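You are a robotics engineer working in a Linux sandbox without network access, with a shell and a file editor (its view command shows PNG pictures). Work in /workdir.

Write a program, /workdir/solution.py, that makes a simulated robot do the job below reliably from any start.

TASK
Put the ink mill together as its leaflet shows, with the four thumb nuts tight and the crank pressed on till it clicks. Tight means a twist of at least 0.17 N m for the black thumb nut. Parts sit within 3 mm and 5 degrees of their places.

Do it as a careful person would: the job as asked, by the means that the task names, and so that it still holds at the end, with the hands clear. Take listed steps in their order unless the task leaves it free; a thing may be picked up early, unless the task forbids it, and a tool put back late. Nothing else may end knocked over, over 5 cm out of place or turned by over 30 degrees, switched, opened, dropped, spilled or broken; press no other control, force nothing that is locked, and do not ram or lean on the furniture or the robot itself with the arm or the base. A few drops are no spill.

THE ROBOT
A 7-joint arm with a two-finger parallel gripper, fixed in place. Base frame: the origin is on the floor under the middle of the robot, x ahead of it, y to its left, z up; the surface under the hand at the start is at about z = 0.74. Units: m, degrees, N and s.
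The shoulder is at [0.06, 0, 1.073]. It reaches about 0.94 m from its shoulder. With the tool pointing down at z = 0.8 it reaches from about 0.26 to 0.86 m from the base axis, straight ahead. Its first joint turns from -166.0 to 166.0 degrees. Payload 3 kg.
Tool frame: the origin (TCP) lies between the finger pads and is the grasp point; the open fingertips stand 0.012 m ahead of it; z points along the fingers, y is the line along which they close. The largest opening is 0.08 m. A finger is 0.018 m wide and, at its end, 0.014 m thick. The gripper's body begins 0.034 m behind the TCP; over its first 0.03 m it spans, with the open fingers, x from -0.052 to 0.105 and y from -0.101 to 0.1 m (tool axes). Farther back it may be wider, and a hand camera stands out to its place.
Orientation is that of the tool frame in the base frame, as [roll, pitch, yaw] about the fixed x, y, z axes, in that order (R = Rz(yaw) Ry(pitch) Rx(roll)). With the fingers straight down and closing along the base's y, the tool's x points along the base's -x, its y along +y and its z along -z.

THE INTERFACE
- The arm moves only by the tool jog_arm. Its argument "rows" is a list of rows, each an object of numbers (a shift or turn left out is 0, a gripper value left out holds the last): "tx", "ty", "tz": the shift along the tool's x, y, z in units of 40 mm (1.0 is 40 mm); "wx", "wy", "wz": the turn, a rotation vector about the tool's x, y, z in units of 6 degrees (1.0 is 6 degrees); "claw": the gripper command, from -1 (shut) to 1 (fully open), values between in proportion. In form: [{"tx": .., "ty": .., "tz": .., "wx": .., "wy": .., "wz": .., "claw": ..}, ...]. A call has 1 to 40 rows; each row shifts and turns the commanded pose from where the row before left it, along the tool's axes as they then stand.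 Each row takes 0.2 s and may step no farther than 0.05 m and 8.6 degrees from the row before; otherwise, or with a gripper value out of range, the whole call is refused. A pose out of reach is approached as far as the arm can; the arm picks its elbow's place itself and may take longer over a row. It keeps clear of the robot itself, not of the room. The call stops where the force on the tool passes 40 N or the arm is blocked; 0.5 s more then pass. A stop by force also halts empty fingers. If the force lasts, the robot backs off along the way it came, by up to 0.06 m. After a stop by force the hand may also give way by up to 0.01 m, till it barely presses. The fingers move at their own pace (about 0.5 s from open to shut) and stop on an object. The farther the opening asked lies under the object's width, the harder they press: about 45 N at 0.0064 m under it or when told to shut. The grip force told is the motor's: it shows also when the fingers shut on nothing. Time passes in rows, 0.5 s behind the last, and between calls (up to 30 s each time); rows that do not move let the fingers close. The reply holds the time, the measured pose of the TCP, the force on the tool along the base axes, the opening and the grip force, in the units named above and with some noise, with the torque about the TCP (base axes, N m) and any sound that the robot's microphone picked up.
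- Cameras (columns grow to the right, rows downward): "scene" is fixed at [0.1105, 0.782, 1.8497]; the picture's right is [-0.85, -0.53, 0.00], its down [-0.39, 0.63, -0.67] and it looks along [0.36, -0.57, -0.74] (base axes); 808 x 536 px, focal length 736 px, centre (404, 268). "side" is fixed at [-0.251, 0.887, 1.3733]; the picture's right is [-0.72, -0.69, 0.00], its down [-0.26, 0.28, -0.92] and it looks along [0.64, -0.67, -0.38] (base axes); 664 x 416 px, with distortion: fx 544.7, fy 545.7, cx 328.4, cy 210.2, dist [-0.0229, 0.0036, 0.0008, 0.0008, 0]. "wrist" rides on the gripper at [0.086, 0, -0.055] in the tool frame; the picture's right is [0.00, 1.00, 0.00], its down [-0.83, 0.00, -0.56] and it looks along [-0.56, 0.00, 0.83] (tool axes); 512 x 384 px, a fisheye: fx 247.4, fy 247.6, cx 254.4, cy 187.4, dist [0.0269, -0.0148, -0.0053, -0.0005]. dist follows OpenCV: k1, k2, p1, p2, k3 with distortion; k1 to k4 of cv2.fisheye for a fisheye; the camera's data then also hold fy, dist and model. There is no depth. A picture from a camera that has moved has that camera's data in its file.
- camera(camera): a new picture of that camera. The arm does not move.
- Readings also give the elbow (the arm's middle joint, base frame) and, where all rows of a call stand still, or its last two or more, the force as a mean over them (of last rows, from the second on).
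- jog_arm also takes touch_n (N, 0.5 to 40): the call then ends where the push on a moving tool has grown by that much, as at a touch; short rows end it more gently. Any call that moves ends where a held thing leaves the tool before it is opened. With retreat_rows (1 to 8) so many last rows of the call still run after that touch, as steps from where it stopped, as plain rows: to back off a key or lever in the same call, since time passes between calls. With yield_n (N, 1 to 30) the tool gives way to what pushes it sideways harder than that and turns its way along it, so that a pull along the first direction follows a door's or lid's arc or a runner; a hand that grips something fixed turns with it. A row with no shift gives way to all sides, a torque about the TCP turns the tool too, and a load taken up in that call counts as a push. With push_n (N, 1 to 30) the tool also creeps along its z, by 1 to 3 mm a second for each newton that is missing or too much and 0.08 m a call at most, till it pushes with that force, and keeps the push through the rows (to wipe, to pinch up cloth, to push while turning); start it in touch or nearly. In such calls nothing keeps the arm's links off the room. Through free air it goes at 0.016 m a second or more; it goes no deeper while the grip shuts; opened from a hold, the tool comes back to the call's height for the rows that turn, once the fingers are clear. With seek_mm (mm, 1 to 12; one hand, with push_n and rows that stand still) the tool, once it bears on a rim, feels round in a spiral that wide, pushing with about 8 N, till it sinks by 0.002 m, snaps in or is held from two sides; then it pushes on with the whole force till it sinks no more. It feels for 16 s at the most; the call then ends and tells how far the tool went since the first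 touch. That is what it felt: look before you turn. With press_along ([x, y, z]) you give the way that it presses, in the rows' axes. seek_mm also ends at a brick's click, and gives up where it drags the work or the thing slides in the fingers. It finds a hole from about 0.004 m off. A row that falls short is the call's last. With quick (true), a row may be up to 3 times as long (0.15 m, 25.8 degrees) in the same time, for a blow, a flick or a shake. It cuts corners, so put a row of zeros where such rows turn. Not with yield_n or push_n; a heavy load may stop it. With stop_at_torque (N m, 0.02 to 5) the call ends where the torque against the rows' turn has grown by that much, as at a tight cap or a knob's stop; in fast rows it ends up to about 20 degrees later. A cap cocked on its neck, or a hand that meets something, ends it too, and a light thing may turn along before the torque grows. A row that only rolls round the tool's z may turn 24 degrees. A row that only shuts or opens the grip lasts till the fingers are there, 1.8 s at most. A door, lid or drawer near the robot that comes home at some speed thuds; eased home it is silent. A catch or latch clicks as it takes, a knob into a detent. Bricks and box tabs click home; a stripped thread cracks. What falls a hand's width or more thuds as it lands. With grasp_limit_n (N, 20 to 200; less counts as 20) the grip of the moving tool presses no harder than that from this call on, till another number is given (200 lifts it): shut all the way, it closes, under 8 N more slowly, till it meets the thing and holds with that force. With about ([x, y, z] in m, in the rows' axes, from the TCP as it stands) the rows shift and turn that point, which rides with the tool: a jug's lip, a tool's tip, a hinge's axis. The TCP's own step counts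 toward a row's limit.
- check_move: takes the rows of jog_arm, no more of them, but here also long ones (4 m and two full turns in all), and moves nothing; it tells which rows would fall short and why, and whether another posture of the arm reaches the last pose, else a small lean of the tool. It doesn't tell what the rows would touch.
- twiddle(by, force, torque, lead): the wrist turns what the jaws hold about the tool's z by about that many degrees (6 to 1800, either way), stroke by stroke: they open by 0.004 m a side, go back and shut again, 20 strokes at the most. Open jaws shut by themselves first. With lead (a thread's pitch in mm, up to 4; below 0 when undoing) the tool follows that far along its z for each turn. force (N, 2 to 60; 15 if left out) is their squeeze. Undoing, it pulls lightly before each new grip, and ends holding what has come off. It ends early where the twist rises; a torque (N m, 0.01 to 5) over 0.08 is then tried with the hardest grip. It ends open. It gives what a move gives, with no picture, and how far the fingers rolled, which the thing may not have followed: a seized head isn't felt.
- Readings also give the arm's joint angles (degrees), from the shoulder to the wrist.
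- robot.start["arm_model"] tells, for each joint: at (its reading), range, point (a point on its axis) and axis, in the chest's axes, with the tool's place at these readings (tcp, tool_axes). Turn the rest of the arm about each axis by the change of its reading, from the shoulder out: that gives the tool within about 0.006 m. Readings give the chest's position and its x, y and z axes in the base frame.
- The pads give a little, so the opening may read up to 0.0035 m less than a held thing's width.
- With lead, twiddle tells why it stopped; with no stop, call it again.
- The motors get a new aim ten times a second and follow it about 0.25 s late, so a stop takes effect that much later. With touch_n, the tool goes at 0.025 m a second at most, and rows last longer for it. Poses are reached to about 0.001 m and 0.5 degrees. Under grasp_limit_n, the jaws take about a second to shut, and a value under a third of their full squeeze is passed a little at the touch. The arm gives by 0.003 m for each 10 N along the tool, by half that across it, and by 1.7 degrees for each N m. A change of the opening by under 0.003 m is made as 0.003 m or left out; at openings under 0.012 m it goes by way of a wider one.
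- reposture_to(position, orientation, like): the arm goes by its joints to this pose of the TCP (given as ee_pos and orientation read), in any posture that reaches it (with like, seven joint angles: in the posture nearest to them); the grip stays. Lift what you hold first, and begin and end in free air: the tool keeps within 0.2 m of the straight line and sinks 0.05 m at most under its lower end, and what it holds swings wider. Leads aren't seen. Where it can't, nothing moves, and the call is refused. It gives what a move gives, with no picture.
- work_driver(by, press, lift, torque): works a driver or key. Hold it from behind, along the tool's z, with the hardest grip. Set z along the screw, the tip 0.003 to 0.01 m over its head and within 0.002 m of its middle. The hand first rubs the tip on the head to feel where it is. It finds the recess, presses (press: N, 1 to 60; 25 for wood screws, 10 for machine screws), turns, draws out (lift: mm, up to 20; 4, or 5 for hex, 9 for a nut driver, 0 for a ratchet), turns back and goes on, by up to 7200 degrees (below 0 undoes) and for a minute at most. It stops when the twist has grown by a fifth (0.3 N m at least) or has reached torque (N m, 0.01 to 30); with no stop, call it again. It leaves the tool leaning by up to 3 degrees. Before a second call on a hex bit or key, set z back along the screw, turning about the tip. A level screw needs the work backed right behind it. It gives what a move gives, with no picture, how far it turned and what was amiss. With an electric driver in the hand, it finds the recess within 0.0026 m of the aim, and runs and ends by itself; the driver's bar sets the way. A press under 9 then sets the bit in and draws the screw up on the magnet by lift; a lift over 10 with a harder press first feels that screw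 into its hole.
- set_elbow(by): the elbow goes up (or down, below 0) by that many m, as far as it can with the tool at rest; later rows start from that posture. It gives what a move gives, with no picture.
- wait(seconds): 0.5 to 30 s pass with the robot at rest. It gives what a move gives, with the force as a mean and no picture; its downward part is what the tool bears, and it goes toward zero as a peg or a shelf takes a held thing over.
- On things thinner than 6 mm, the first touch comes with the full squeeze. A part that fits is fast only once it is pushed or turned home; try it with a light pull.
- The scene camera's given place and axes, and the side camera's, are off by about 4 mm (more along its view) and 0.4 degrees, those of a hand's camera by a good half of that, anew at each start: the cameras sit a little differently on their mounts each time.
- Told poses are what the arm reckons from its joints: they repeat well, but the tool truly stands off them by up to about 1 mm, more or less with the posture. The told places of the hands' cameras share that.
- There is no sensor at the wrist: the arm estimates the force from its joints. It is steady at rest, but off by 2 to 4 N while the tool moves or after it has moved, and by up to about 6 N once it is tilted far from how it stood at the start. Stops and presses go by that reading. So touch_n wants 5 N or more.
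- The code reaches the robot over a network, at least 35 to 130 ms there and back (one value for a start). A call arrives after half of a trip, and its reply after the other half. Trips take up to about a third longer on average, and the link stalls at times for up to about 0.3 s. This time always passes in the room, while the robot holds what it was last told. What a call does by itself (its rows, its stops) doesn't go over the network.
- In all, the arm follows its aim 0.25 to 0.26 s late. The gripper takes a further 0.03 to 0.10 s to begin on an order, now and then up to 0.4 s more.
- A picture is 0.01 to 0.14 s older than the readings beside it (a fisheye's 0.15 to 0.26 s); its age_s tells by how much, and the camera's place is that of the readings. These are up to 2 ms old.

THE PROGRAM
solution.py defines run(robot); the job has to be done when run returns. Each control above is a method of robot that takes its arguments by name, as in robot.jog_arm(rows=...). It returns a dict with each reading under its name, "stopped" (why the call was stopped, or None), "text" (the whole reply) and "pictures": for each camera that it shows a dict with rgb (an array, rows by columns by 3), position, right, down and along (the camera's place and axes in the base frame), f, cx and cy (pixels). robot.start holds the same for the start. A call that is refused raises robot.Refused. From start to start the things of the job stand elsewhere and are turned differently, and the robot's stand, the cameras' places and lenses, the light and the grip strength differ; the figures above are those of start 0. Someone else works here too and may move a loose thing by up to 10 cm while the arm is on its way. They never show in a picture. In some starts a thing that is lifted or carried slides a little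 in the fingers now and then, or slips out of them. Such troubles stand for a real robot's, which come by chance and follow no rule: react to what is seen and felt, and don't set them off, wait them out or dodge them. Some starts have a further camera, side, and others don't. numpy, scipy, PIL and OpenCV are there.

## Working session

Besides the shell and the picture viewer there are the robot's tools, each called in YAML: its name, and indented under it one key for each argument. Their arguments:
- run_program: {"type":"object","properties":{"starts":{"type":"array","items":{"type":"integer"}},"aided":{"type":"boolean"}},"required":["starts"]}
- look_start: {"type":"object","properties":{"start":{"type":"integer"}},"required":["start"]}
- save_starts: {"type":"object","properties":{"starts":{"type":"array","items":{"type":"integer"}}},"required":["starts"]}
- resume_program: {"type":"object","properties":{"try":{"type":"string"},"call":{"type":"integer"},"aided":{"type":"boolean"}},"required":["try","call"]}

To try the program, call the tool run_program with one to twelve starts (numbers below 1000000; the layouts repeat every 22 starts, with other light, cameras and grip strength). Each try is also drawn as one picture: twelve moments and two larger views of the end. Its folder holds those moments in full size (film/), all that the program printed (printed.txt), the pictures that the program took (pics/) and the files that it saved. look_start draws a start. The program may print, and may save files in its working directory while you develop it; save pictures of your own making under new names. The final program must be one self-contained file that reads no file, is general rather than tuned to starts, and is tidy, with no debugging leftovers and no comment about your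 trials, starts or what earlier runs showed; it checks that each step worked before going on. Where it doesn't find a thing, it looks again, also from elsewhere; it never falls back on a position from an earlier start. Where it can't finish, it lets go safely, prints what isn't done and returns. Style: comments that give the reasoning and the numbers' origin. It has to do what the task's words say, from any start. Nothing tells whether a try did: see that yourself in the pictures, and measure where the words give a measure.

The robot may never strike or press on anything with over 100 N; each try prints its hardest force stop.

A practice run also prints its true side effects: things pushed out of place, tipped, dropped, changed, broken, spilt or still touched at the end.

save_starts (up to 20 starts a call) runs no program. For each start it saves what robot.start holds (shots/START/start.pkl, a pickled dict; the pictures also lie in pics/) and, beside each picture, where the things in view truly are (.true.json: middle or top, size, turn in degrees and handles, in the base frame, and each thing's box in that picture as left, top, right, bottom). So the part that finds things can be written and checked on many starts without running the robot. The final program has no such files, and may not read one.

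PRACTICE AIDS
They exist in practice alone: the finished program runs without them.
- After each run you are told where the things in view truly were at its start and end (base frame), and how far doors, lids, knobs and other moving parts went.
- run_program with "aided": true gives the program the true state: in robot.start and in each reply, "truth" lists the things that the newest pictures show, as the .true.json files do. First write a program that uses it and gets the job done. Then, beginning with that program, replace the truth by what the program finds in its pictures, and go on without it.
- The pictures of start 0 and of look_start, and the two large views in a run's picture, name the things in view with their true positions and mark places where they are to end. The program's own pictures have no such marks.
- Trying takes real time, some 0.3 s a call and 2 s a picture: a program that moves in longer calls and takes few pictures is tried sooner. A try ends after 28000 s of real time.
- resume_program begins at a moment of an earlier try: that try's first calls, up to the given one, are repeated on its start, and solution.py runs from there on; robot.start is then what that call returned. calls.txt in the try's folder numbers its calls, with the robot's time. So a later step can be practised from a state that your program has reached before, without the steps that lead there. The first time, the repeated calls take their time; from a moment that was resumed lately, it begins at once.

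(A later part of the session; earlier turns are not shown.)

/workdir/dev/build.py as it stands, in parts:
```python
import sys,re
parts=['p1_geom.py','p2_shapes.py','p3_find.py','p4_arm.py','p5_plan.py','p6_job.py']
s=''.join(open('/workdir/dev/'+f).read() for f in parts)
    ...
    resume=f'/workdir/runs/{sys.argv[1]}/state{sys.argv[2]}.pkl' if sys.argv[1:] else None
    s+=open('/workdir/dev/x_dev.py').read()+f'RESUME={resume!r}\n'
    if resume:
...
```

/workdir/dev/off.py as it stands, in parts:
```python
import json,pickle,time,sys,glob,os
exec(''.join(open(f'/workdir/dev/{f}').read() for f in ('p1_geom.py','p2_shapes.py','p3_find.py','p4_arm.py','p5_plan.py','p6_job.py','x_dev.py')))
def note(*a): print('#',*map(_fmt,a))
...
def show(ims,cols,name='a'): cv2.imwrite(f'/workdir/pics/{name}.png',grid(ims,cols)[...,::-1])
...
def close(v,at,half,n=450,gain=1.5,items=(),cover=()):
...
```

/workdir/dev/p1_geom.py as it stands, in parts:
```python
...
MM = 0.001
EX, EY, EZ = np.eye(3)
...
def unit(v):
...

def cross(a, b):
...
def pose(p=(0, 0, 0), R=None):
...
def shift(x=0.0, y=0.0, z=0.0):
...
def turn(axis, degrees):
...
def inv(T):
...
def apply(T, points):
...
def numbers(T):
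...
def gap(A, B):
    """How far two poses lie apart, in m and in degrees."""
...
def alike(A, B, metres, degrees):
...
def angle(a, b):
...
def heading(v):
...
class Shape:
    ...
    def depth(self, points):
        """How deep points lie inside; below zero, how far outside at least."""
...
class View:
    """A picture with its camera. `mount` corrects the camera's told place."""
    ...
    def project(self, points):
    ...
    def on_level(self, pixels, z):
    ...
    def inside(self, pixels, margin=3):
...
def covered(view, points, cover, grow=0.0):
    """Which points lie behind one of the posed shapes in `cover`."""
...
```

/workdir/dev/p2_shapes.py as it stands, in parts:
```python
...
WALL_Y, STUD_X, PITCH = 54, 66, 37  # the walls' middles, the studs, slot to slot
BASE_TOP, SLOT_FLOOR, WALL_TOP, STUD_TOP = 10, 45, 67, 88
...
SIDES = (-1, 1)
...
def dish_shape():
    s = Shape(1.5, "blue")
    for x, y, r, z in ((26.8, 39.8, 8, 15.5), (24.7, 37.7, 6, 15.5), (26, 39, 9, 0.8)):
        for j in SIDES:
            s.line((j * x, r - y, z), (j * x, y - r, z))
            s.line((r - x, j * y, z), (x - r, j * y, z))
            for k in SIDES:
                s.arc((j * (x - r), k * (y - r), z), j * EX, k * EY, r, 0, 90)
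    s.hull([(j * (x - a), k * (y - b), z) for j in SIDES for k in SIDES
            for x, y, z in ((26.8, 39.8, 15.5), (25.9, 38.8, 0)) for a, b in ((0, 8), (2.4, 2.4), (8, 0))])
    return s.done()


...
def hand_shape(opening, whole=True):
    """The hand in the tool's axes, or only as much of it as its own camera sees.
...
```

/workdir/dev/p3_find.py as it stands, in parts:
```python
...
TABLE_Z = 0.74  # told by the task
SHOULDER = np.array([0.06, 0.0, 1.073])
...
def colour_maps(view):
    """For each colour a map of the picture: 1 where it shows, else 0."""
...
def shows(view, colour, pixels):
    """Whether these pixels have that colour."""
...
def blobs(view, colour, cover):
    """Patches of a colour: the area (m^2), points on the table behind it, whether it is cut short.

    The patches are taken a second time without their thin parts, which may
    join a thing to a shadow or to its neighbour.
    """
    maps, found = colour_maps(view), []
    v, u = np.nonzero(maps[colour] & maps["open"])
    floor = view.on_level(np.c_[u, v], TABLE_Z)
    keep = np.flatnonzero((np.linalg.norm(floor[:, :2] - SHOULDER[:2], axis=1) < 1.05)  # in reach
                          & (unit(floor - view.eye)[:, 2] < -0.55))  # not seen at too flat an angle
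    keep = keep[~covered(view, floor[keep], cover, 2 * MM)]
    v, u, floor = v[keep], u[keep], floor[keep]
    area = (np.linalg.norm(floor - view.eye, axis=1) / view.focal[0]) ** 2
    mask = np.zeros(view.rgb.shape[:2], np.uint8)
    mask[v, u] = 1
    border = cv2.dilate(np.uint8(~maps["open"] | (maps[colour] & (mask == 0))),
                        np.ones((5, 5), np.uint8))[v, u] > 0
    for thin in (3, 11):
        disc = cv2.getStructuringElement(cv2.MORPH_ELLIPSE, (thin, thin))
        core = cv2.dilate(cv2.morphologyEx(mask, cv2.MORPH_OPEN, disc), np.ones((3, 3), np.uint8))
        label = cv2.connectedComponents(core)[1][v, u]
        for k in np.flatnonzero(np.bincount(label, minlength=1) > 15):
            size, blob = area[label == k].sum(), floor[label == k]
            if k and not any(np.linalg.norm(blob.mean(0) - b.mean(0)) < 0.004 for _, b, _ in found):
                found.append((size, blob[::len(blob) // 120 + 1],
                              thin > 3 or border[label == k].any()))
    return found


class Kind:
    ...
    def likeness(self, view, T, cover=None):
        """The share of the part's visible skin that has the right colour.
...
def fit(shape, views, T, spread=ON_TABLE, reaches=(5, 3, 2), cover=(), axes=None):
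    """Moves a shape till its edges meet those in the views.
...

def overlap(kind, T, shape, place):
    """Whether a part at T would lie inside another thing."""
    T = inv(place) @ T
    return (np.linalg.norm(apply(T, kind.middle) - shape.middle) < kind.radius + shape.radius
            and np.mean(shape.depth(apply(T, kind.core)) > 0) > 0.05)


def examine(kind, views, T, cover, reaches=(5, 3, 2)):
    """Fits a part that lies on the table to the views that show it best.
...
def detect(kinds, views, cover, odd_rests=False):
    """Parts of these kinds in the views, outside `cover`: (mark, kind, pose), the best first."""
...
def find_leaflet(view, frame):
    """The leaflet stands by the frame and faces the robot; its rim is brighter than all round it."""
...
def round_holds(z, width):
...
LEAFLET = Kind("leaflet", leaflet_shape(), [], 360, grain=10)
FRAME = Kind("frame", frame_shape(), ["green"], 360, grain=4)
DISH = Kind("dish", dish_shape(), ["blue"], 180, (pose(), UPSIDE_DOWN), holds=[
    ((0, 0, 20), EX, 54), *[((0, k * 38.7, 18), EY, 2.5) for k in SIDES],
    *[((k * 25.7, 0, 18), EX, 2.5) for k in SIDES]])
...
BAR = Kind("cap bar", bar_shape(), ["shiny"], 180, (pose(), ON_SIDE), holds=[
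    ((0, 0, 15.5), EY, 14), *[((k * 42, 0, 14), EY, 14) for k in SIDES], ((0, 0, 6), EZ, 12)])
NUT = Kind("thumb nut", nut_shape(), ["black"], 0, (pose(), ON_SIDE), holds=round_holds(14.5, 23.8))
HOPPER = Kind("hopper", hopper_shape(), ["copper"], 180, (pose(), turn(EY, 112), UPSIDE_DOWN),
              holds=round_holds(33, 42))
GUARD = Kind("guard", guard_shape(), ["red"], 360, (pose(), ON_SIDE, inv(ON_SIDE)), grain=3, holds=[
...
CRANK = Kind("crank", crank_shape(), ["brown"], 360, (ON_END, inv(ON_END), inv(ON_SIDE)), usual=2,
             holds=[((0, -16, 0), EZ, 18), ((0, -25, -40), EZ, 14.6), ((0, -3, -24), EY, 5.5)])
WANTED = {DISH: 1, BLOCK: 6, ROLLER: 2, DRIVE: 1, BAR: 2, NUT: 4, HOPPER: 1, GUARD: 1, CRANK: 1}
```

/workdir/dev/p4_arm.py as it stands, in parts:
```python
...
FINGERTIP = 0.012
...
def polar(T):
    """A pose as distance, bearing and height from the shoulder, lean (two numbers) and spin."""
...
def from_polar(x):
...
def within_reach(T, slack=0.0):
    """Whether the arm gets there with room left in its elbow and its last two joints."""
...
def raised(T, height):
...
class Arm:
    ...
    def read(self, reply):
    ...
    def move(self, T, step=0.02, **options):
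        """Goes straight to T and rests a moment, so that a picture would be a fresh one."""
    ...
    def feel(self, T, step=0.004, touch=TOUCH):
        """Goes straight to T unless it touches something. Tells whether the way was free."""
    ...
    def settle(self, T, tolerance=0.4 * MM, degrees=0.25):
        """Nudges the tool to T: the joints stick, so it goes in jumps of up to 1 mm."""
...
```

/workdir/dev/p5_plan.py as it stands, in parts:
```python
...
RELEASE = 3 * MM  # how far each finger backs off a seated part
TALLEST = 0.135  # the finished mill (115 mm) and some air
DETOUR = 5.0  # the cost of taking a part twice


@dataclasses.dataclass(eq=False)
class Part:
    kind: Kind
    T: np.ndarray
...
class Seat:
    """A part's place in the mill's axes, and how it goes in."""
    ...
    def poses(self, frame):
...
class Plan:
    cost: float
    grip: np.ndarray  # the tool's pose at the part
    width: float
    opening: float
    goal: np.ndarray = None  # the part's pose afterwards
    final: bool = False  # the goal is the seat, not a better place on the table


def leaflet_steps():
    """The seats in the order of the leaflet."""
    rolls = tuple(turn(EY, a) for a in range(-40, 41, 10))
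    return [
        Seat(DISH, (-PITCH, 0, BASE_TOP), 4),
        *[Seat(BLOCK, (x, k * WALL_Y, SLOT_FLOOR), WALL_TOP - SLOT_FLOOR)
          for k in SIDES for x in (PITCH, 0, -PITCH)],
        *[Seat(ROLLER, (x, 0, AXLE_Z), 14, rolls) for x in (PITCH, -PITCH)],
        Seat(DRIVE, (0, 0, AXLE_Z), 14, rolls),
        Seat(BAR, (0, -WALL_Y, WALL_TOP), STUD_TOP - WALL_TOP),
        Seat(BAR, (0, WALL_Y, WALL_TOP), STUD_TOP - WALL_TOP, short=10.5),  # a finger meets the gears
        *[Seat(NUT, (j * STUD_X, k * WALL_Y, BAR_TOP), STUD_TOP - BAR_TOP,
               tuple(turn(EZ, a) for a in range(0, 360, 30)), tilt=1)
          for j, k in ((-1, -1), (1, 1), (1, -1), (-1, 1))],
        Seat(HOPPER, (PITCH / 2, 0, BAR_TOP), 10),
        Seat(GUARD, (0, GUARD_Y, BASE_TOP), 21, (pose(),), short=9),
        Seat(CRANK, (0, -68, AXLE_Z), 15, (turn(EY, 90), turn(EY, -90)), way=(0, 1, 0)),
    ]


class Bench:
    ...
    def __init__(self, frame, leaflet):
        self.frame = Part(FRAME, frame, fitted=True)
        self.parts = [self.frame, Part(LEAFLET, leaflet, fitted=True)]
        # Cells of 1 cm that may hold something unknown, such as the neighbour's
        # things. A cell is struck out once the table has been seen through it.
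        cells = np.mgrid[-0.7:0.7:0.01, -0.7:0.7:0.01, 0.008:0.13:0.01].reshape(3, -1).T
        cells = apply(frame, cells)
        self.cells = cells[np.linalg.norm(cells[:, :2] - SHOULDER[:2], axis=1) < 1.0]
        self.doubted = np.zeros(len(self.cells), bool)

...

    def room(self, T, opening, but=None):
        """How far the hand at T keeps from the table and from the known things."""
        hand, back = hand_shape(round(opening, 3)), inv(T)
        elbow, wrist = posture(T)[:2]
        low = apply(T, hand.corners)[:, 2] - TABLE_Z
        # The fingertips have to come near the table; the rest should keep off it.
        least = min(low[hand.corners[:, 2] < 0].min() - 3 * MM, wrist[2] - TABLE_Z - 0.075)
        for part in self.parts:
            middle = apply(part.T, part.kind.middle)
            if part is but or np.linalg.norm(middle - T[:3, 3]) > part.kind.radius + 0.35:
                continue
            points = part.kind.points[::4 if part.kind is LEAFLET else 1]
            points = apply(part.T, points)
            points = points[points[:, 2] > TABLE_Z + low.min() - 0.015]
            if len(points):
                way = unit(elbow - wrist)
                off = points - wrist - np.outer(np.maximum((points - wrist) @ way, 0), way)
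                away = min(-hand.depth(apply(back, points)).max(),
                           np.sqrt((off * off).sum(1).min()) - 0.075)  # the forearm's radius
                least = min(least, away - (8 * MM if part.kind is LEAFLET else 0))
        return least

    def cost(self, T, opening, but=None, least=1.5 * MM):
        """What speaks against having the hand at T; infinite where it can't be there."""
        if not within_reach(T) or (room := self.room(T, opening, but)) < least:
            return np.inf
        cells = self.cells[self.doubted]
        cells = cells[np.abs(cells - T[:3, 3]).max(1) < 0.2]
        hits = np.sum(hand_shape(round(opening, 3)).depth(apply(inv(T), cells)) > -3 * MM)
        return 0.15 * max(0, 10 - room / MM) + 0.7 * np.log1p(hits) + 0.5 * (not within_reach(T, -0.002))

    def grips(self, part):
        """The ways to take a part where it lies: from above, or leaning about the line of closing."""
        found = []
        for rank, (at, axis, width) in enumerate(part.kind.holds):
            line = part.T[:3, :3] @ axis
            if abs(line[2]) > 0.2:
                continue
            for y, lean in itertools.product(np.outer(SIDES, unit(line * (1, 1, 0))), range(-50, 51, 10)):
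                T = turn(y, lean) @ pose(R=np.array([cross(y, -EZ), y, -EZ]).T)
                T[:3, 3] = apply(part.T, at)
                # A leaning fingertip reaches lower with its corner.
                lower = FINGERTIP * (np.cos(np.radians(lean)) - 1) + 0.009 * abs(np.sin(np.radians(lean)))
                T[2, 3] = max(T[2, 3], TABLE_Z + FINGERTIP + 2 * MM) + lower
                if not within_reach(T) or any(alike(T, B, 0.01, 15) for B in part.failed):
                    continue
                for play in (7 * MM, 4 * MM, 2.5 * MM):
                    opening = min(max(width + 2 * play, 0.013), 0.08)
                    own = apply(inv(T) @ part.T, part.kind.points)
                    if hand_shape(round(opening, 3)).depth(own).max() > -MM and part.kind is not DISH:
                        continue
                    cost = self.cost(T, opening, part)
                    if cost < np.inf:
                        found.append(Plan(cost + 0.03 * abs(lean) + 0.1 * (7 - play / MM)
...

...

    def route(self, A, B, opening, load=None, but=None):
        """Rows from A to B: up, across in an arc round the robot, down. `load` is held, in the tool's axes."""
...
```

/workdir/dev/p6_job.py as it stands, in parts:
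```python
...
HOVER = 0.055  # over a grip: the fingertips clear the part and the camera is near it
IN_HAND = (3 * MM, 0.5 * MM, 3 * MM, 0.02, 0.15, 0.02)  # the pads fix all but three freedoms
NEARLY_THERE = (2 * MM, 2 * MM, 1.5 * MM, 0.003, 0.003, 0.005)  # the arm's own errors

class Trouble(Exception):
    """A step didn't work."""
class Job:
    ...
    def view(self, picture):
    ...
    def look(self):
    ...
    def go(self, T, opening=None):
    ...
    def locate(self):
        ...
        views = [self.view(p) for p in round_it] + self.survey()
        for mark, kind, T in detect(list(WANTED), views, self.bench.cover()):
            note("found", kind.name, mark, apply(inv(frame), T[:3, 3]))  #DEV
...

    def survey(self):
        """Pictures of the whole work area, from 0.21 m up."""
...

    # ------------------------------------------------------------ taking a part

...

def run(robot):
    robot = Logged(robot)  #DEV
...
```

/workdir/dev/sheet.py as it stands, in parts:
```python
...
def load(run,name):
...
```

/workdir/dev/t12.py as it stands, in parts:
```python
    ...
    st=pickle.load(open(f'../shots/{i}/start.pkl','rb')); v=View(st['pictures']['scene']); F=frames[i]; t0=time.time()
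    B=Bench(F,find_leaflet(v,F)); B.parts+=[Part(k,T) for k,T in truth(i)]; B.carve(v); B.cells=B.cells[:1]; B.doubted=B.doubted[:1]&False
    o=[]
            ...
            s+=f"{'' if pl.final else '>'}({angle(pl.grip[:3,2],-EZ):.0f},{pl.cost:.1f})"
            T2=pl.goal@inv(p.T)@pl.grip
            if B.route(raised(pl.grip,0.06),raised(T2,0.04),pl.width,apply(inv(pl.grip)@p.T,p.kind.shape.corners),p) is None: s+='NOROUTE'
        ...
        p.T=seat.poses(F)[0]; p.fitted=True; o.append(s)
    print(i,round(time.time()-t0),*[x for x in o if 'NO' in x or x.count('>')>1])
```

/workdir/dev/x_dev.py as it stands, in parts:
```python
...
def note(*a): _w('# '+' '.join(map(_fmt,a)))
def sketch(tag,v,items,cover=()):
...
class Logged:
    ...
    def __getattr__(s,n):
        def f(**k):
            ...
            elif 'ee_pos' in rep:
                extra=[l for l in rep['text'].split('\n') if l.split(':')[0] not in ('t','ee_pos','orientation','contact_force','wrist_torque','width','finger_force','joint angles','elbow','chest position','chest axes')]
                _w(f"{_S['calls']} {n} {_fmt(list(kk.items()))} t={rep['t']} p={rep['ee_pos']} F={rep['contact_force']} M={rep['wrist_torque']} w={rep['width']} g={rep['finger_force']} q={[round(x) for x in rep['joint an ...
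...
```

View /workdir/pics/a.png

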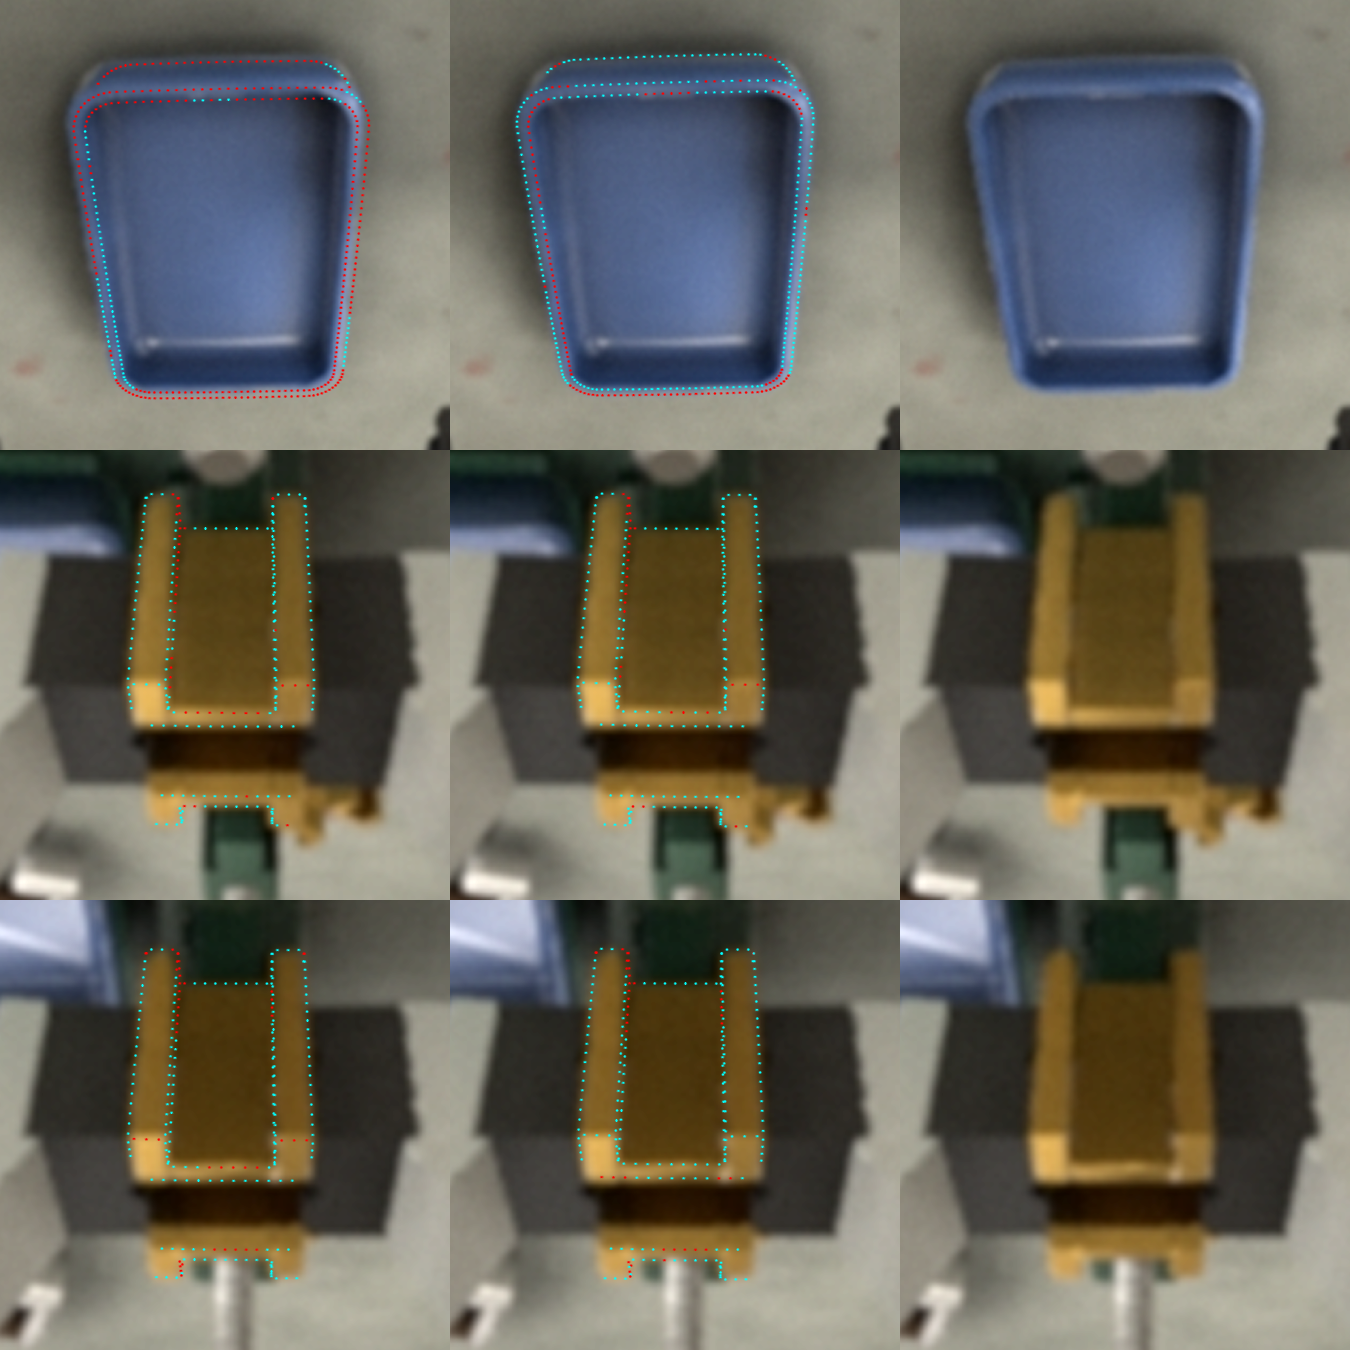

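```bash
cd /workdir/dev; python - <<'E'
s=open('p2_shapes.py').read()
s=s.replace("(26, 39, 9, 0.8)","(26, 39, 7, 0.8)")
open('p2_shapes.py','w').write(s)
s=open('p3_find.py').read()
s=s.replace("""    ((0, 0, 15.5), EY, 14), *[((k * 42, 0, 14), EY, 14) for k in SIDES], ((0, 0, 6), EZ, 12)])""",
"""    ((0, 0, 15.5), EY, 14), *[((k * 42, 0, 14), EY, 14) for k in SIDES],
    ((0, 0, 25.5), EX, 41.6), ((0, 0, 6), EZ, 12)])""")
s=s.replace("""    ((0, 0, 20), EX, 54), *[""","""    ((0, 0, 20.5), EX, 54), *[""")
s=s.replace("holds=round_holds(33, 42))","holds=round_holds(33, 42) + [((0, k * 45, 12), EX, 26) for k in SIDES])")
open('p3_find.py','w').write(s)
s=open('p5_plan.py').read()
s=s.replace("Seat(DISH, (-PITCH, 0, BASE_TOP), 4),","Seat(DISH, (-PITCH, 0, BASE_TOP), 9, short=2),  # the fingers meet the ribs round it")
s=s.replace("""    opening: float
    goal""","""    opening: float
    in_hand: np.ndarray  # the part's pose in the tool's axes, once the jaws have squared it
    goal""")
a=s.index("        self.doubted = np.zeros"); b=s.index("    def room")
s=s[:a]+'''        self.doubted = np.zeros(len(self.cells), bool)  # it was seen, and not clear
        self.excused = np.zeros(len(self.cells), bool)  # it was seen against a known thing

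    def cover(self, but=None):
        return [(p.kind.shape, p.T) for p in self.parts if p is not but]

    def loose(self, kind=None):
        return [p for p in self.parts if not p.fitted and kind in (None, p.kind)]

    def carve(self, view):
        grid = np.mgrid[0:view.size[0]:4, 0:view.size[1]:4].T
        known = covered(view, view.on_level(grid.reshape(-1, 2), TABLE_Z), self.cover(), 5 * MM)
        known = cv2.resize(np.float32(known).reshape(grid.shape[:2]), tuple(view.size)) > 0
        clear = cv2.erode(np.uint8(colour_maps(view)["table"]), np.ones((2, 2), np.uint8)) > 0
        pixels = view.project(self.cells)
        seen = view.inside(pixels) & shows(view, "open", pixels)
        u, v = np.clip(np.rint(pixels).astype(int), 0, view.size - 1).T
        keep = ~(seen & clear[v, u] & ~known[v, u])
        self.cells, self.doubted = self.cells[keep], (self.doubted | seen)[keep]
        self.excused = (self.excused | seen & known[v, u])[keep]

'''+s[b:]
s=s.replace("cells = self.cells[self.doubted]","cells = self.cells[self.doubted & ~self.excused]")
a=s.index("    def grips"); b=s.index("    def route")
s=s[:a]+'''    def grip(self, part, hold, T):
        """The grip on a hold with the tool turned as in T, or None."""
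        at, axis, width = hold
        at, line, y = apply(part.T, at), part.T[:3, :3] @ axis, T[:3, 1]
        line = line * np.sign(line @ y)
        squared = pose(at) @ turn(cross(line, y), angle(line, y)) @ pose(-at) @ part.T
        T = pose(at, T[:3, :3])
        # A leaning fingertip reaches lower with its corner, so the hand stays higher.
        T[2, 3] += FINGERTIP * (-T[2, 2] - 1) + 0.009 * abs(T[2, 0]) if abs(y[2]) < 0.01 else 0
        if not within_reach(raised(T, 0.01)) or any(alike(T, B, 0.015, 15) for B in part.failed):
            return None
        skin = apply(inv(T) @ part.T, part.kind.skin)
        between = skin[(np.abs(skin[:, 0]) < 0.01) & (skin[:, 2] < FINGERTIP)
                       & (np.abs(skin[:, 1]) < width / 2 + 0.012), 1]
        needed = width if angle(line, y) < 1 else 2 * np.abs(between).max(initial=width / 2)
        for play in (7 * MM, 4 * MM, 2.5 * MM):
            opening = round(min(max(needed + 2 * play, 0.013), 0.08), 3)
            hand = hand_shape(opening)
            low = apply(T, hand.corners[hand.corners[:, 2] > 0])[:, 2].min()
            grip = T @ shift(z=max(TABLE_Z + 2 * MM - low, 0) / T[2, 2])
            skin = apply(inv(grip) @ part.T, part.kind.skin)
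            facing = part.kind.normals @ (y @ part.T[:3, :3])
            on_pad = (np.abs(skin[:, 0]) < 0.009) & (skin[:, 2] < FINGERTIP - min(3 * MM, width))
            if not (np.any(on_pad & (facing > 0.6)) and np.any(on_pad & (facing < -0.6))):
                continue
            if width > 3 * MM and hand.depth(apply(inv(grip) @ part.T, part.kind.points)).max() > -MM:
                continue
            cost = self.cost(grip, opening, part) + 0.1 * (7 - play / MM)
            if cost < np.inf:
                if abs(y[2]) < 0.1 < angle(line, y) and any(
                        overlap(part.kind, squared, *other, 0) for other in self.cover(part)):
                    return None
                return Plan(cost + 0.03 * angle(T[:3, 2], -EZ) + 0.1 * angle(line, y),
                            grip, width, opening, inv(grip) @ squared)
        return None

    def grips(self, part, skews=SQUARE):
        """The ways to take a part where it lies, the best first.

        The hand may always lean about the line of closing. With a skew that
        line is also turned or tilted, and the part gives way as the jaws shut.
        """
        found = []
        for rank, hold in enumerate(part.kind.holds):
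            line = part.T[:3, :3] @ hold[1]
            if abs(line[2]) > 0.35:
                continue
            for side, (twist, tilt), lean in itertools.product(SIDES, skews, range(-50, 51, 10)):
                if twist and np.allclose(hold[0][:2], 0) and part.kind in (NUT, HOPPER):
                    continue  # round things have holds all round
                y = apply(turn(EZ, twist), unit(side * line * (1, 1, 0)))
                T = turn(y, lean) @ pose(R=np.array([cross(y, -EZ), y, -EZ]).T) @ turn(EX, tilt)
                if plan := self.grip(part, hold, T):
                    plan.cost += 0.3 * (rank > 0 and part.kind.period > 0)
                    found.append(plan)
        return sorted(found, key=lambda plan: plan.cost)

    def direct(self, part, seat, grips):
        """The best grip that also suits the seat, or None."""
        best, way = None, self.frame.T[:3, :3] @ seat.way
        for plan, goal in itertools.product(grips, seat.poses(self.frame.T)):
            T = pose(-seat.short * MM * way) @ goal @ inv(plan.in_hand)
            lean = angle(T[:3, 2], -EZ)
            if lean > seat.tilt or plan.width < 0.01 or (best and plan.cost + 0.06 * lean >= best.cost):
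                continue
            cost = plan.cost + 0.06 * lean + max(
                self.cost(pose(-back * MM * way) @ T, plan.width + 2 * RELEASE, part, 0.5 * MM)
                for back in (0, seat.entry + 10))
            if cost < (best.cost if best else np.inf):
                best = dataclasses.replace(plan, cost=cost, goal=goal, final=True)
        return best

    def free_spots(self, part):
        """Places on bare table at a handy distance, the roomiest first."""
        bearing = heading(self.frame.T[:3, 3] - SHOULDER)
        spots = np.array([from_polar((r, bearing + a, TABLE_Z, 0, 0, 0))[:3, 3]
                          for r in np.arange(0.40, 0.73, 0.02) for a in range(-30, 31, 2)])
        taken = [apply(p.T, p.kind.points[::5]) for p in self.parts if p is not part]
        taken = np.concatenate([*taken, self.cells[self.cells[:, 2] < TABLE_Z + 0.01]])
        free = cKDTree(taken[:, :2]).query(spots[:, :2])[0] - part.kind.radius
        # The hand reaches 0.11 m sideways, from 4 cm up.
        roomy = cKDTree(taken[taken[:, 2] > TABLE_Z + 0.04, :2]).query(spots[:, :2])[0] - 0.08
        merit = (np.minimum(np.minimum(free, roomy), 0.05)
                 - 0.03 * np.linalg.norm(spots - part.T[:3, 3], axis=1))
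        return [spots[k] for k in np.argsort(-merit) if free[k] > 0.01][:24:6]

    def aside(self, part, grips):
        """The best way to put a part down on a free spot, upright or nearer to it; or None."""
        best = None
        for spot, plan in itertools.product(self.free_spots(part), grips):
            held, y = plan.grip @ plan.in_hand, plan.grip[:3, 1]
            up = max((held[:3, :3] @ rest[2, :3] for rest in part.kind.rests[:part.kind.usual]),
                     key=lambda u: u[2])
            if abs(up @ y) > 0.6 or (best and plan.cost >= best.cost):
                continue
            if angle(up, EZ) > 120:  # it takes two quarter turns
                up = unit(cross(up, y)) * np.sign(cross(up, y) @ plan.grip[:3, 2] + 1e-9) * -1
            upright = turn(cross(up, EZ), angle(up, EZ)) @ held
            for yaw in range(0, 360, 30):
                goal = turn(EZ, yaw) @ upright
                goal[:2, 3] += (spot - apply(goal, part.kind.middle))[:2]
                goal[2, 3] += TABLE_Z - apply(goal, part.kind.shape.corners)[:, 2].min()
                T = goal @ inv(plan.in_hand)
                cost = plan.cost + 0.002 * gap(T, plan.grip)[1] + 0.01 * angle(T[:3, 2], -EZ)
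                low = apply(T, hand_shape(plan.opening).corners)[:, 2].min()
                if low > TABLE_Z - 2 * MM and (not best or cost < best.cost):
                    cost += self.cost(T, plan.opening, part)
                    if cost < (best.cost if best else np.inf):
                        best = dataclasses.replace(plan, cost=cost, goal=goal, final=False)
        return best

    def plan(self, part, seat, grips=None):
        """Straight to the seat if that is handy, else first to a better place on the table."""
        for skews in (SQUARE, SKEWED):
            found = grips or self.grips(part, skews)
            direct = self.direct(part, seat, found) if seat else None
            if direct and direct.cost < found[0].cost + DETOUR:
                return direct
            aside = self.aside(part, found) if found else None
            handy = aside is None or np.linalg.norm(part.T[:2, 3] - aside.goal[:2, 3]) < 0.06
            if direct or aside:
                return direct if direct and handy else aside
        return None

'''+s[b:]
s=s.replace("""DETOUR = 5.0  # the cost of taking a part twice
""","""DETOUR = 5.0  # the cost of taking a part twice
SQUARE = [(0, 0)]
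SKEWED = [(k * twist, j * tilt) for j in SIDES for k in SIDES for twist, tilt in (
    (15, 12), (30, 12), (15, 24))] + [(k * a, 0) for k in SIDES for a in (15, 30)] + [
    (0, k * a) for k in SIDES for a in (8, 16, 24, 32)]
""")
open('p5_plan.py','w').write(s)
s=open('p3_find.py').read()
s=s.replace("def overlap(kind, T, shape, place):","def overlap(kind, T, shape, place, share=0.05):").replace("> 0) > 0.05)","> 0) > share)")
open('p3_find.py','w').write(s)
s=open('t12.py').read()
s=s.replace("B.doubted=B.doubted[:1]&False","B.doubted=B.doubted[:1]&False; B.excused=B.doubted").replace("T2=pl.goal@inv(p.T)@pl.grip","T2=pl.goal@inv(pl.in_hand)")
s=s.replace("""({angle(pl.grip[:3,2],-EZ):.0f},{pl.cost:.1f})\"""","""({angle(pl.grip[:3,2],-EZ):.0f},{pl.cost:.1f}{'' if gap(pl.grip@pl.in_hand,p.T)[1]<1 else ',SKEW%d'%gap(pl.grip@pl.in_hand,p.T)[1]})\"""").replace("'NO' in x or","'NO' in x or 'SKEW' in x or")
open('t12.py','w').write(s)
E
(python t12.py 0 1 2 3 4 5 6 7 8 9 > /tmp/a.txt 2>&1 &) ; python t12.py 10 11 12 13 14 15 16 17 18 19; sleep 20; cat /tmp/a.txt
```

```text
10 10 bea0.87>(41,2.4,SKEW7)(0,0.5)
11 14 bea0.78(16,5.1,SKEW33)
12 9
13 13 thu0.74 NONE!0@[0.13 0.04]
14 11 bea0.86(25,4.1,SKEW15)
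15 15 bea0.80(26,5.8,SKEW25) gua0.90>(34,3.2,SKEW15)(10,2.1)
16 14 bea0.77(0,4.3,SKEW29)
17 8 gua0.89(33,6.7,SKEW31)
18 8
19 8
```

```bash
sleep 15; cat /tmp/a.txt; cd /workdir/dev; cat > t.py <<'E'
from off import *
frames=pickle.load(open('frames.pkl','rb'))
for i in range(20):
    st=pickle.load(open(f'../shots/{i}/start.pkl','rb')); v=View(st['pictures']['scene']); F=frames[i]
    L=find_leaflet(v,F); x=numbers(inv(F)@L); print(i,(x[:2]*1000).round(),np.degrees(x[5]).round(1),end=' | ')
E
python t.py
```

```text
0 24 bea0.75(24,5.3,SKEW28) bea0.75(16,2.7,SKEW15) hop0.88 NONE!0@[0.24 0.26]
1 16 bea0.67(0,4.6,SKEW29)
2 10
3 10
4 9
5 10
6 16 bea0.72(0,2.0,SKEW14)
7 13 bea0.83(13,2.9,SKEW7) bea0.85 NONE!0@[ 0.12 -0.09]
8 16 bea0.77(0,2.7,SKEW14)
9 7
0 [181.  -1.] 0.6 | 1 [184.   0.] -0.0 | 2 [181.   2.] -0.6 | 3 [171.  44.] -1.7 | 4 [164. -35.] 1.0 | 5 [184.  -2.] -0.2 | 6 [161.  30.] 2.6 | 7 [178.   4.] -0.2 | 8 [178. -18.] -0.9 | 9 [172.   1.] -1.1 | 10 [185.  -0.] -0.4 | 11 [171. -96.] -0.7 | 12 [133. 150.] -8.3 | 13 [184.   1.] 0.2 | 14 [172. -30.] 2.4 | 15 [183.  35.] -0.2 | 16 [161. -43.] -5.0 | 17 [177. -34.] -1.7 | 18 [170.  58.] -0.7 | 19 [175.   0.] 2.2 | 
```

```bash
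cd /workdir/dev; cat > t.py <<'E'
from off import *
frames=pickle.load(open('frames.pkl','rb')); ims=[]
for i in (3,4,6,11,12,16,18,1):
    st=pickle.load(open(f'../shots/{i}/start.pkl','rb')); v=View(st['pictures']['scene']); F=frames[i]
    L=find_leaflet(v,F); N=F@shift(0.184)
    im=close(v,apply(N,(0.07,0,0.13)),0.36,400,1.2,[(LEAFLET.shape,L)]); ims.append(im)
show(ims,4)
E
python t.py
```

```text
(no output)
```

View /workdir/pics/a.png

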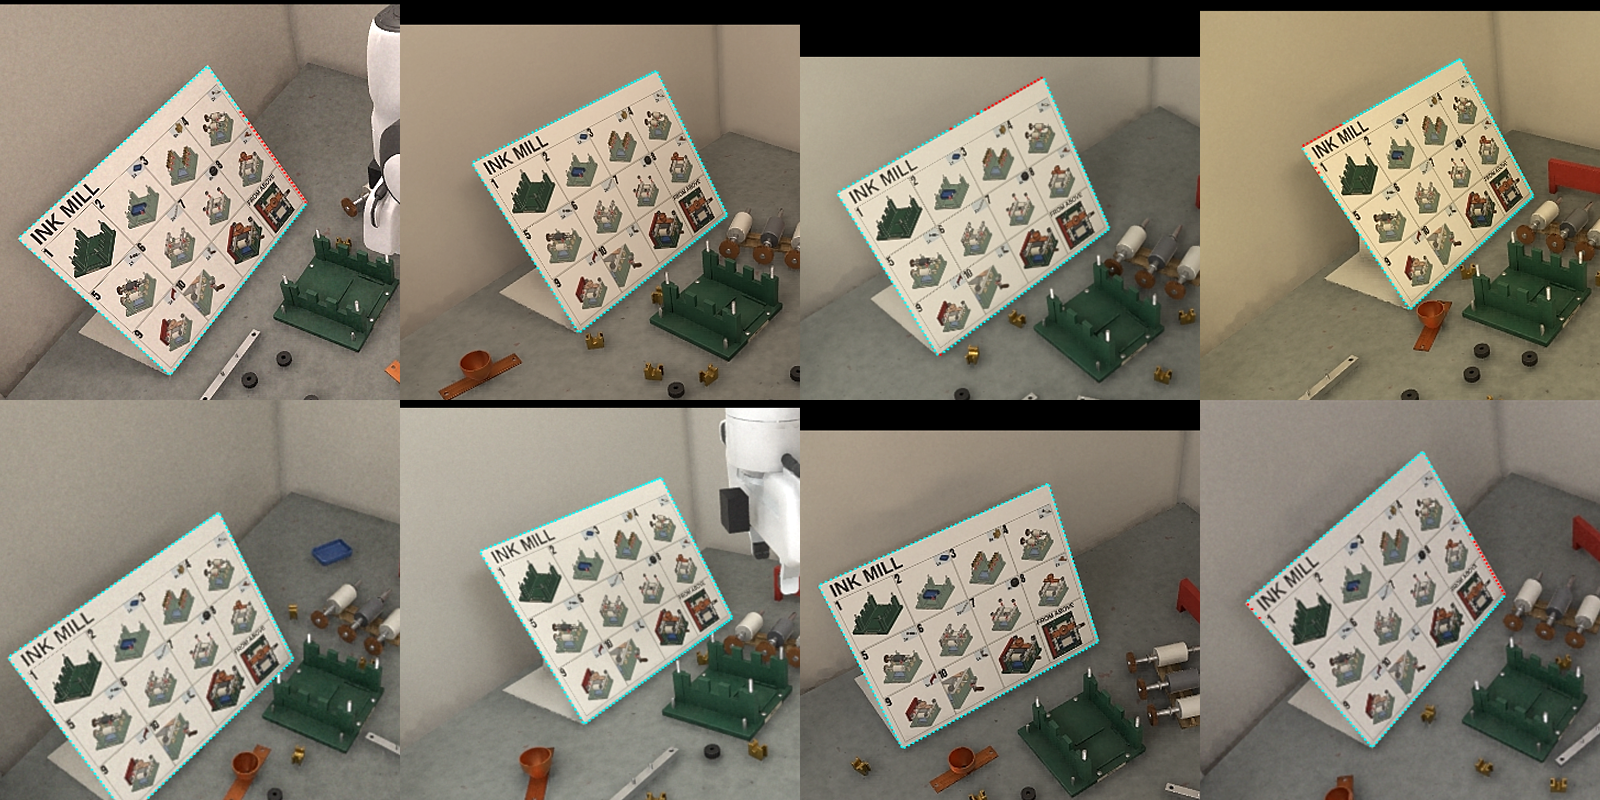

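```bash
cd /workdir/dev; python - <<'E'
s=open('p6_job.py').read()
a=s.index("    # ------------------------------------------------------------ taking a part"); b=s.index("def run(robot)")
s=s[:a]+'''    def take_stock(self, views, odd_rests=False):
        """Strikes out loose parts that are gone from their places and looks for those that lack."""
        bench = self.bench
        for part in bench.loose():
            sights = [part.kind.likeness(v, part.T, bench.cover(part)) for v in views
                      if np.linalg.norm(v.eye - part.T[:3, 3]) < 0.35]
            shares = [share for share, seen in sights if seen > 0.6]
            if part is not self.held and shares and max(shares) < 0.25:
                note("gone", part.kind.name, shares, apply(inv(bench.frame.T), part.T[:3, 3]))  #DEV
                bench.parts.remove(part)
        lacking = [kind for kind, n in WANTED.items()
                   if sum(p.kind is kind and p.mark > LIKELY for p in bench.parts) < n]
        for mark, kind, T in detect(lacking, views, bench.cover(), odd_rests):
            note("found", kind.name, mark, apply(inv(bench.frame.T), T[:3, 3]))  #DEV
            if mark > LIKELY:
                bench.parts.append(Part(kind, T, mark))
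        for view in views:
            bench.carve(view)

    def search(self, kind):
        """Looks for a part that isn't where it was: from higher up, then all over the table."""
        here = polar(self.arm.T)
        self.go(from_polar((min(here[0], 0.72), here[1], TABLE_Z + 0.2, 0, 0, 0)), 0.08)
        known = self.bench.loose(kind)
        self.take_stock([self.look()])
        if set(self.bench.loose(kind)) <= set(known):
            self.take_stock(self.survey(), odd_rests=True)

    # ------------------------------------------------------------ taking a part

    def choose(self, seat):
        """The loose part that goes into the seat most easily."""
        bench, kind = self.bench, seat.kind
        if not bench.loose(kind):
            self.search(kind)
        left = WANTED[kind] - sum(p.kind is kind and p.fitted for p in bench.parts)
        loose = sorted(bench.loose(kind), key=lambda p: -p.mark)[:left]
        if not loose:
            raise Trouble("none is to be seen")
        plans = [(plan, p) for p in loose if (plan := bench.plan(p, seat, skews=[SQUARE]))]
        plans = plans or [(plan, p) for p in loose if (plan := bench.plan(p, seat))]
        if not plans:
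            raise Trouble("the hand can't get at it")
        return min(plans, key=lambda found: found[0].cost + DETOUR * (not found[0].final))

    def approach(self, part, seat, plan):
        """Hovers over the part and looks, till the planned grip is right under the hand."""
        for _ in range(4):
            hover = raised(plan.grip, HOVER)
            self.go(hover, plan.opening)
            view, before = self.look(), part.T
            # Parallel edges can catch a fit, so it also starts a little nearer and farther.
            ahead = 2.5 * MM * unit((before[:3, 3] - view.eye) * (1, 1, 0))
            cover = self.bench.cover(part)
            T, mark = examine(part.kind, [view], before, cover, (14, 8, 4, 2))
            T, mark = max((examine(part.kind, [view], pose(k * ahead) @ T, cover, (3, 2, 2))
                           for k in (0, -1, 1)), key=lambda found: found[1])
            note("close look", part.kind.name, mark, numbers(inv(before) @ T))  #DEV
            sketch("near", view, [(part.kind.shape, T)], cover)  #DEV
            if mark < LIKELY:
                self.bench.parts.remove(part)
                self.search(part.kind)
                raise Trouble("it isn't where it was")
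            part.T, part.mark = T, mark
            self.take_stock([view])
            plan = self.bench.plan(part, seat, near=plan.grip)
            if plan is None:
                raise Trouble("the hand can't get at it")
            if np.linalg.norm((plan.grip - hover)[:2, 3]) < 0.012 and gap(plan.grip, hover)[1] < 12:
                return plan
        raise Trouble("it can't be made out")

    def take(self, part, plan):
        arm = self.arm
        note("take", plan.cost, plan.final, plan.width, plan.opening, polar(plan.grip), "skew", gap(plan.grip @ plan.in_hand, part.T)[1])  #DEV
        arm.move(raised(plan.grip, HOVER - 0.01), opening=plan.opening)
        if not arm.feel(plan.grip, 0.005) and arm.T[2, 3] > plan.grip[2, 3] + 3 * MM:
            arm.move(raised(plan.grip, HOVER))
            part.failed.append(plan.grip)
            raise Trouble("the fingers were blocked")
        arm.grip(0)
        note("gripped", arm.width, numbers(inv(plan.grip) @ arm.T))  #DEV
        if not -4 * MM < arm.width - plan.width < max(3 * MM, plan.opening - plan.width - 6 * MM) or arm.width < MM:
            arm.grip(plan.opening)
            arm.move(raised(plan.grip, HOVER))
            raise Trouble("the fingers missed it")
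        self.held, self.in_hand = part, inv(arm.T) @ plan.grip @ plan.in_hand
        self.in_hand[1, 3] = plan.in_hand[1, 3]  # the jaws have centred it
        self.hold_width = arm.width
        arm.move(raised(arm.T, 0.04), 0.012)
        self.check_hold(self.look())

    def check_hold(self, view):
        """Measures how the part sits in the jaws, and gives its pose."""
        kind, cover = self.held.kind, self.bench.cover(self.held)
        before = view.tool @ self.in_hand

        def tried(start, spread, reaches):
            T, support = fit(kind.shape, [view], start, spread, reaches, cover, view.tool)
            return support * min(1, 1.4 * kind.likeness(view, T, cover)[0]), T

        mark, T = tried(before, AS_TAKEN, (4, 3, 2))
        other, slid = tried(before, SLID, (12, 8, 5, 3, 2))
        note("in hand", self.arm.width, mark, numbers(inv(view.tool) @ T @ inv(self.in_hand)), other, numbers(inv(view.tool) @ slid @ inv(self.in_hand)))  #DEV
        if other > mark + 0.12:
            mark, T = other, slid
        sketch("held", view, [(kind.shape, T)], cover)  #DEV
        if self.arm.width < self.hold_width - 6 * MM:
            self.bench.parts.remove(self.held)
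            self.held = None
            raise Trouble("it slipped out of the fingers")
        self.held.T, self.in_hand = T, inv(view.tool) @ T
        return T

    def frame_in(self, view):
        """The frame's pose as this picture has it, which takes in the arm's own errors here."""
        bench = self.bench
        T, support = fit(FRAME.shape, [view], bench.frame.T, NEARLY_THERE, (5, 3, 2),
                         bench.cover(bench.frame), pose(view.tool[:3, 3]))
        note("frame", support, numbers(inv(bench.frame.T) @ T))  #DEV
        return T if support > 0.4 else bench.frame.T

    def let_go(self, opening):
        self.held.T = self.arm.T @ self.in_hand
        self.arm.grip(opening)
        self.held = None
        self.arm.move(raised(self.arm.T, 0.045), 0.01)

    # ------------------------------------------------------------ putting it down

    def put_aside(self, plan):
        self.go(raised(plan.goal @ inv(self.in_hand), 0.02))
        self.check_hold(self.look())
        down = plan.goal @ inv(self.in_hand)
        self.arm.move(raised(down, 0.012))
        self.arm.feel(raised(down, -0.004), 0.003)
        self.held.failed.clear()
        self.let_go(plan.opening)

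    def put_in(self, seat, plan):
        part, bench, arm = self.held, self.bench, self.arm
        way = bench.frame.T[:3, :3] @ seat.way
        in_mill = inv(bench.frame.T) @ plan.goal

        def before(T, mm):
            return pose(-mm * MM * way) @ T

        self.go(before(plan.goal @ inv(self.in_hand), seat.entry + 8))
        for _ in range(3):
            view = self.look()
            part.T = view.tool @ self.in_hand
            self.check_hold(view)
            frame = self.frame_in(view)
            home = frame @ in_mill @ inv(self.in_hand)
            if alike(before(home, seat.entry + 8), arm.T, 3 * MM, 2):
                break
            arm.move(before(home, seat.entry + 8))
        arm.move(before(home, seat.entry + 2.5), 0.004)
        arm.settle(before(home, seat.entry + 2.5))
        note("settled", numbers(inv(before(home, seat.entry + 2.5)) @ arm.T))  #DEV
        arm.feel(before(home, seat.short or -2), 0.003)
        left = way @ (home - arm.T)[:3, 3] / MM - seat.short
        note("felt", left, numbers(inv(home) @ arm.T), arm.force)  #DEV
        if left > 2 and part.kind is not NUT:
            arm.read(self.robot.jog_arm(rows=[{}] * 3, push_n=25 if part.kind is CRANK else 10, seek_mm=3,
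                                        press_along=list(arm.T[:3, :3].T @ way)))
            left = way @ (home - arm.T)[:3, 3] / MM - seat.short
            note("sought", left, numbers(inv(home) @ arm.T), arm.force)  #DEV
        if part.kind is NUT:
            for _ in range(2):
                arm.read(self.robot.twiddle(by=1440, force=15, torque=0.22, lead=1.0))
                note("twiddled", numbers(inv(home) @ arm.T))  #DEV
        self.let_go(plan.width + 2 * RELEASE)
        part.T = plan.goal
        view = self.look()
        frame = self.frame_in(view)
        T, support = fit(part.kind.shape, [view], frame @ in_mill, (1 * MM,) * 2 + (3 * MM,) + (0.03,) * 3, (5, 3, 2), bench.cover(part))
        note("seated", support, part.kind.likeness(view, T, bench.cover(part)), numbers(inv(frame @ in_mill) @ T))  #DEV
        sketch("in", view, [(part.kind.shape, T)], bench.cover(part))  #DEV
        part.fitted = True

    def fill(self, seat):
        for _ in range(6):
            try:
                plan, part = self.choose(seat)
                plan = self.approach(part, seat, plan)
                self.take(part, plan)
                plan = self.bench.plan(part, seat, [dataclasses.replace(plan, cost=0, in_hand=self.in_hand)])
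                if plan.final:
                    return self.put_in(seat, plan)
                self.put_aside(plan)
            except Trouble as trouble:
                note("TROUBLE", trouble)  #DEV
                if self.held:
                    raise
        raise Trouble("gave up")


'''+s[b:]
s=s.replace('''IN_HAND = (3 * MM, 0.5 * MM, 3 * MM, 0.02, 0.15, 0.02)  # the pads fix all but three freedoms
''','''LIKELY = 0.33
AS_TAKEN = (1.5 * MM, 0.5 * MM, 1 * MM, 0.005, 0.005, 0.01)
SLID = (5 * MM, 1 * MM, 5 * MM, 0.03, 0.2, 0.03)  # the pads fix all but three freedoms
''')
a=s.index("        for mark, kind, T in detect(list(WANTED)"); b=s.index("    def survey")
s=s[:a]+"        self.take_stock(views)\n        self.bench.carve(scene)\n\n"+s[b:]
open('p6_job.py','w').write(s)
s=open('p5_plan.py').read()
a=s.index("    def plan("); b=s.index("    def route")
s=s[:a]+'''    def plan(self, part, seat, grips=None, skews=(SQUARE, SKEWED), near=None):
        """Straight to the seat if that is handy, else first to a better place on the table.

        Grips `near` the given one are preferred, so that the hand doesn't waver.
        """
        for skew in skews:
            found = grips or self.grips(part, skew)
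            for plan in found:
                plan.cost += near is not None and not alike(plan.grip, near, 0.015, 12)
            found.sort(key=lambda plan: plan.cost)
            direct = self.direct(part, seat, found) if seat else None
            if direct and direct.cost < found[0].cost + DETOUR:
                return direct
            aside = self.aside(part, found) if found else None
            handy = aside is None or np.linalg.norm(part.T[:2, 3] - aside.goal[:2, 3]) < 0.06
            if direct or aside:
                return direct if direct and handy else aside
        return None

'''+s[b:]
s=s.replace("def grips(self, part, skews=SQUARE):","def grips(self, part, skews):").replace("        return sorted(found, key=lambda plan: plan.cost)\n","        return found\n").replace("where it lies, the best first.","where it lies.")
open('p5_plan.py','w').write(s)
s=open('x_dev.py').read()
s=s.replace("""'chest position','chest axes')]""","""'chest position','chest axes',"joints allow a turn about the tool's z of")]""")
open('x_dev.py','w').write(s)
E
python build.py
```

```text
(no output)
```

run_program:
  starts: [2]

```text
start 2: the program ran to its end; ended at 594 s after 279 calls; force stops 0; side effects: none; picture: runs/008_start2/film.png
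truly, at the start (base frame, m): blue catch dish middle [0.518, -0.132, 0.748], turned -166.0 degrees; brass bearing block middle [0.533, 0.005, 0.751], turned 39.0 degrees; brass bearing block middle [0.629, 0.434, 0.751], turned -175.0 degrees; brass bearing block middle [0.649, 0.498, 0.751], turned 91.0 degrees; brass bearing block middle [0.653, 0.254, 0.751], turned 59.0 degrees; brass bearing block middle [0.699, 0.292, 0.751], turned -78.0 degrees; brass bearing block middle [0.513, 0.247, 0.751], turned -177.0 degrees; white roller middle [0.673, -0.132, 0.764], turned -170.0 degrees; white roller middle [0.796, -0.112, 0.764], turned -170.0 degrees; grey drive roller middle [0.733, -0.13, 0.764], turned 9.0 degrees; cap bar middle [0.391, 0.273, 0.751], turned 43.0 degrees; cap bar middle [0.814, 0.396, 0.751], turned 141.0 degrees; copper hopper middle [0.788, 0.126, 0.758], turned 76.0 degrees; red gear guard middle [0.713, -0.245, 0.777], turned -88.0 degrees; black thumb nut middle [0.581, 0.37, 0.748], turned 64.0 degrees; black thumb nut middle [0.614, 0.208, 0.748], turned 11.0 degrees
truly, at the end (base frame, m): blue catch dish middle [0.629, 0.081, 0.76], turned -90.0 degrees; brass bearing block middle [0.704, 0.134, 0.797], turned 90.0 degrees; brass bearing block middle [0.667, 0.134, 0.797], turned 90.0 degrees; brass bearing block middle [0.63, 0.134, 0.797], turned -90.0 degrees; brass bearing block middle [0.667, 0.026, 0.797], turned 90.0 degrees; brass bearing block middle [0.63, 0.026, 0.797], turned 90.0 degrees; brass bearing block middle [0.704, 0.026, 0.797], turned 90.0 degrees; white roller middle [0.63, 0.088, 0.802], turned -180.0 degrees; white roller middle [0.704, 0.089, 0.802], turned -180.0 degrees; grey drive roller middle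 [0.667, 0.081, 0.802], turned 0.0 degrees; cap bar middle [0.667, 0.026, 0.819], turned 90.0 degrees; cap bar middle [0.667, 0.134, 0.819], turned -89.0 degrees; copper hopper middle [0.788, 0.126, 0.758], turned 76.0 degrees; red gear guard middle [0.713, -0.245, 0.777], turned -88.0 degrees; black thumb nut middle [0.581, 0.37, 0.748], turned 64.0 degrees; black thumb nut middle [0.614, 0.208, 0.748], turned 11.0 degrees
Not done: thumb nut gave up
```

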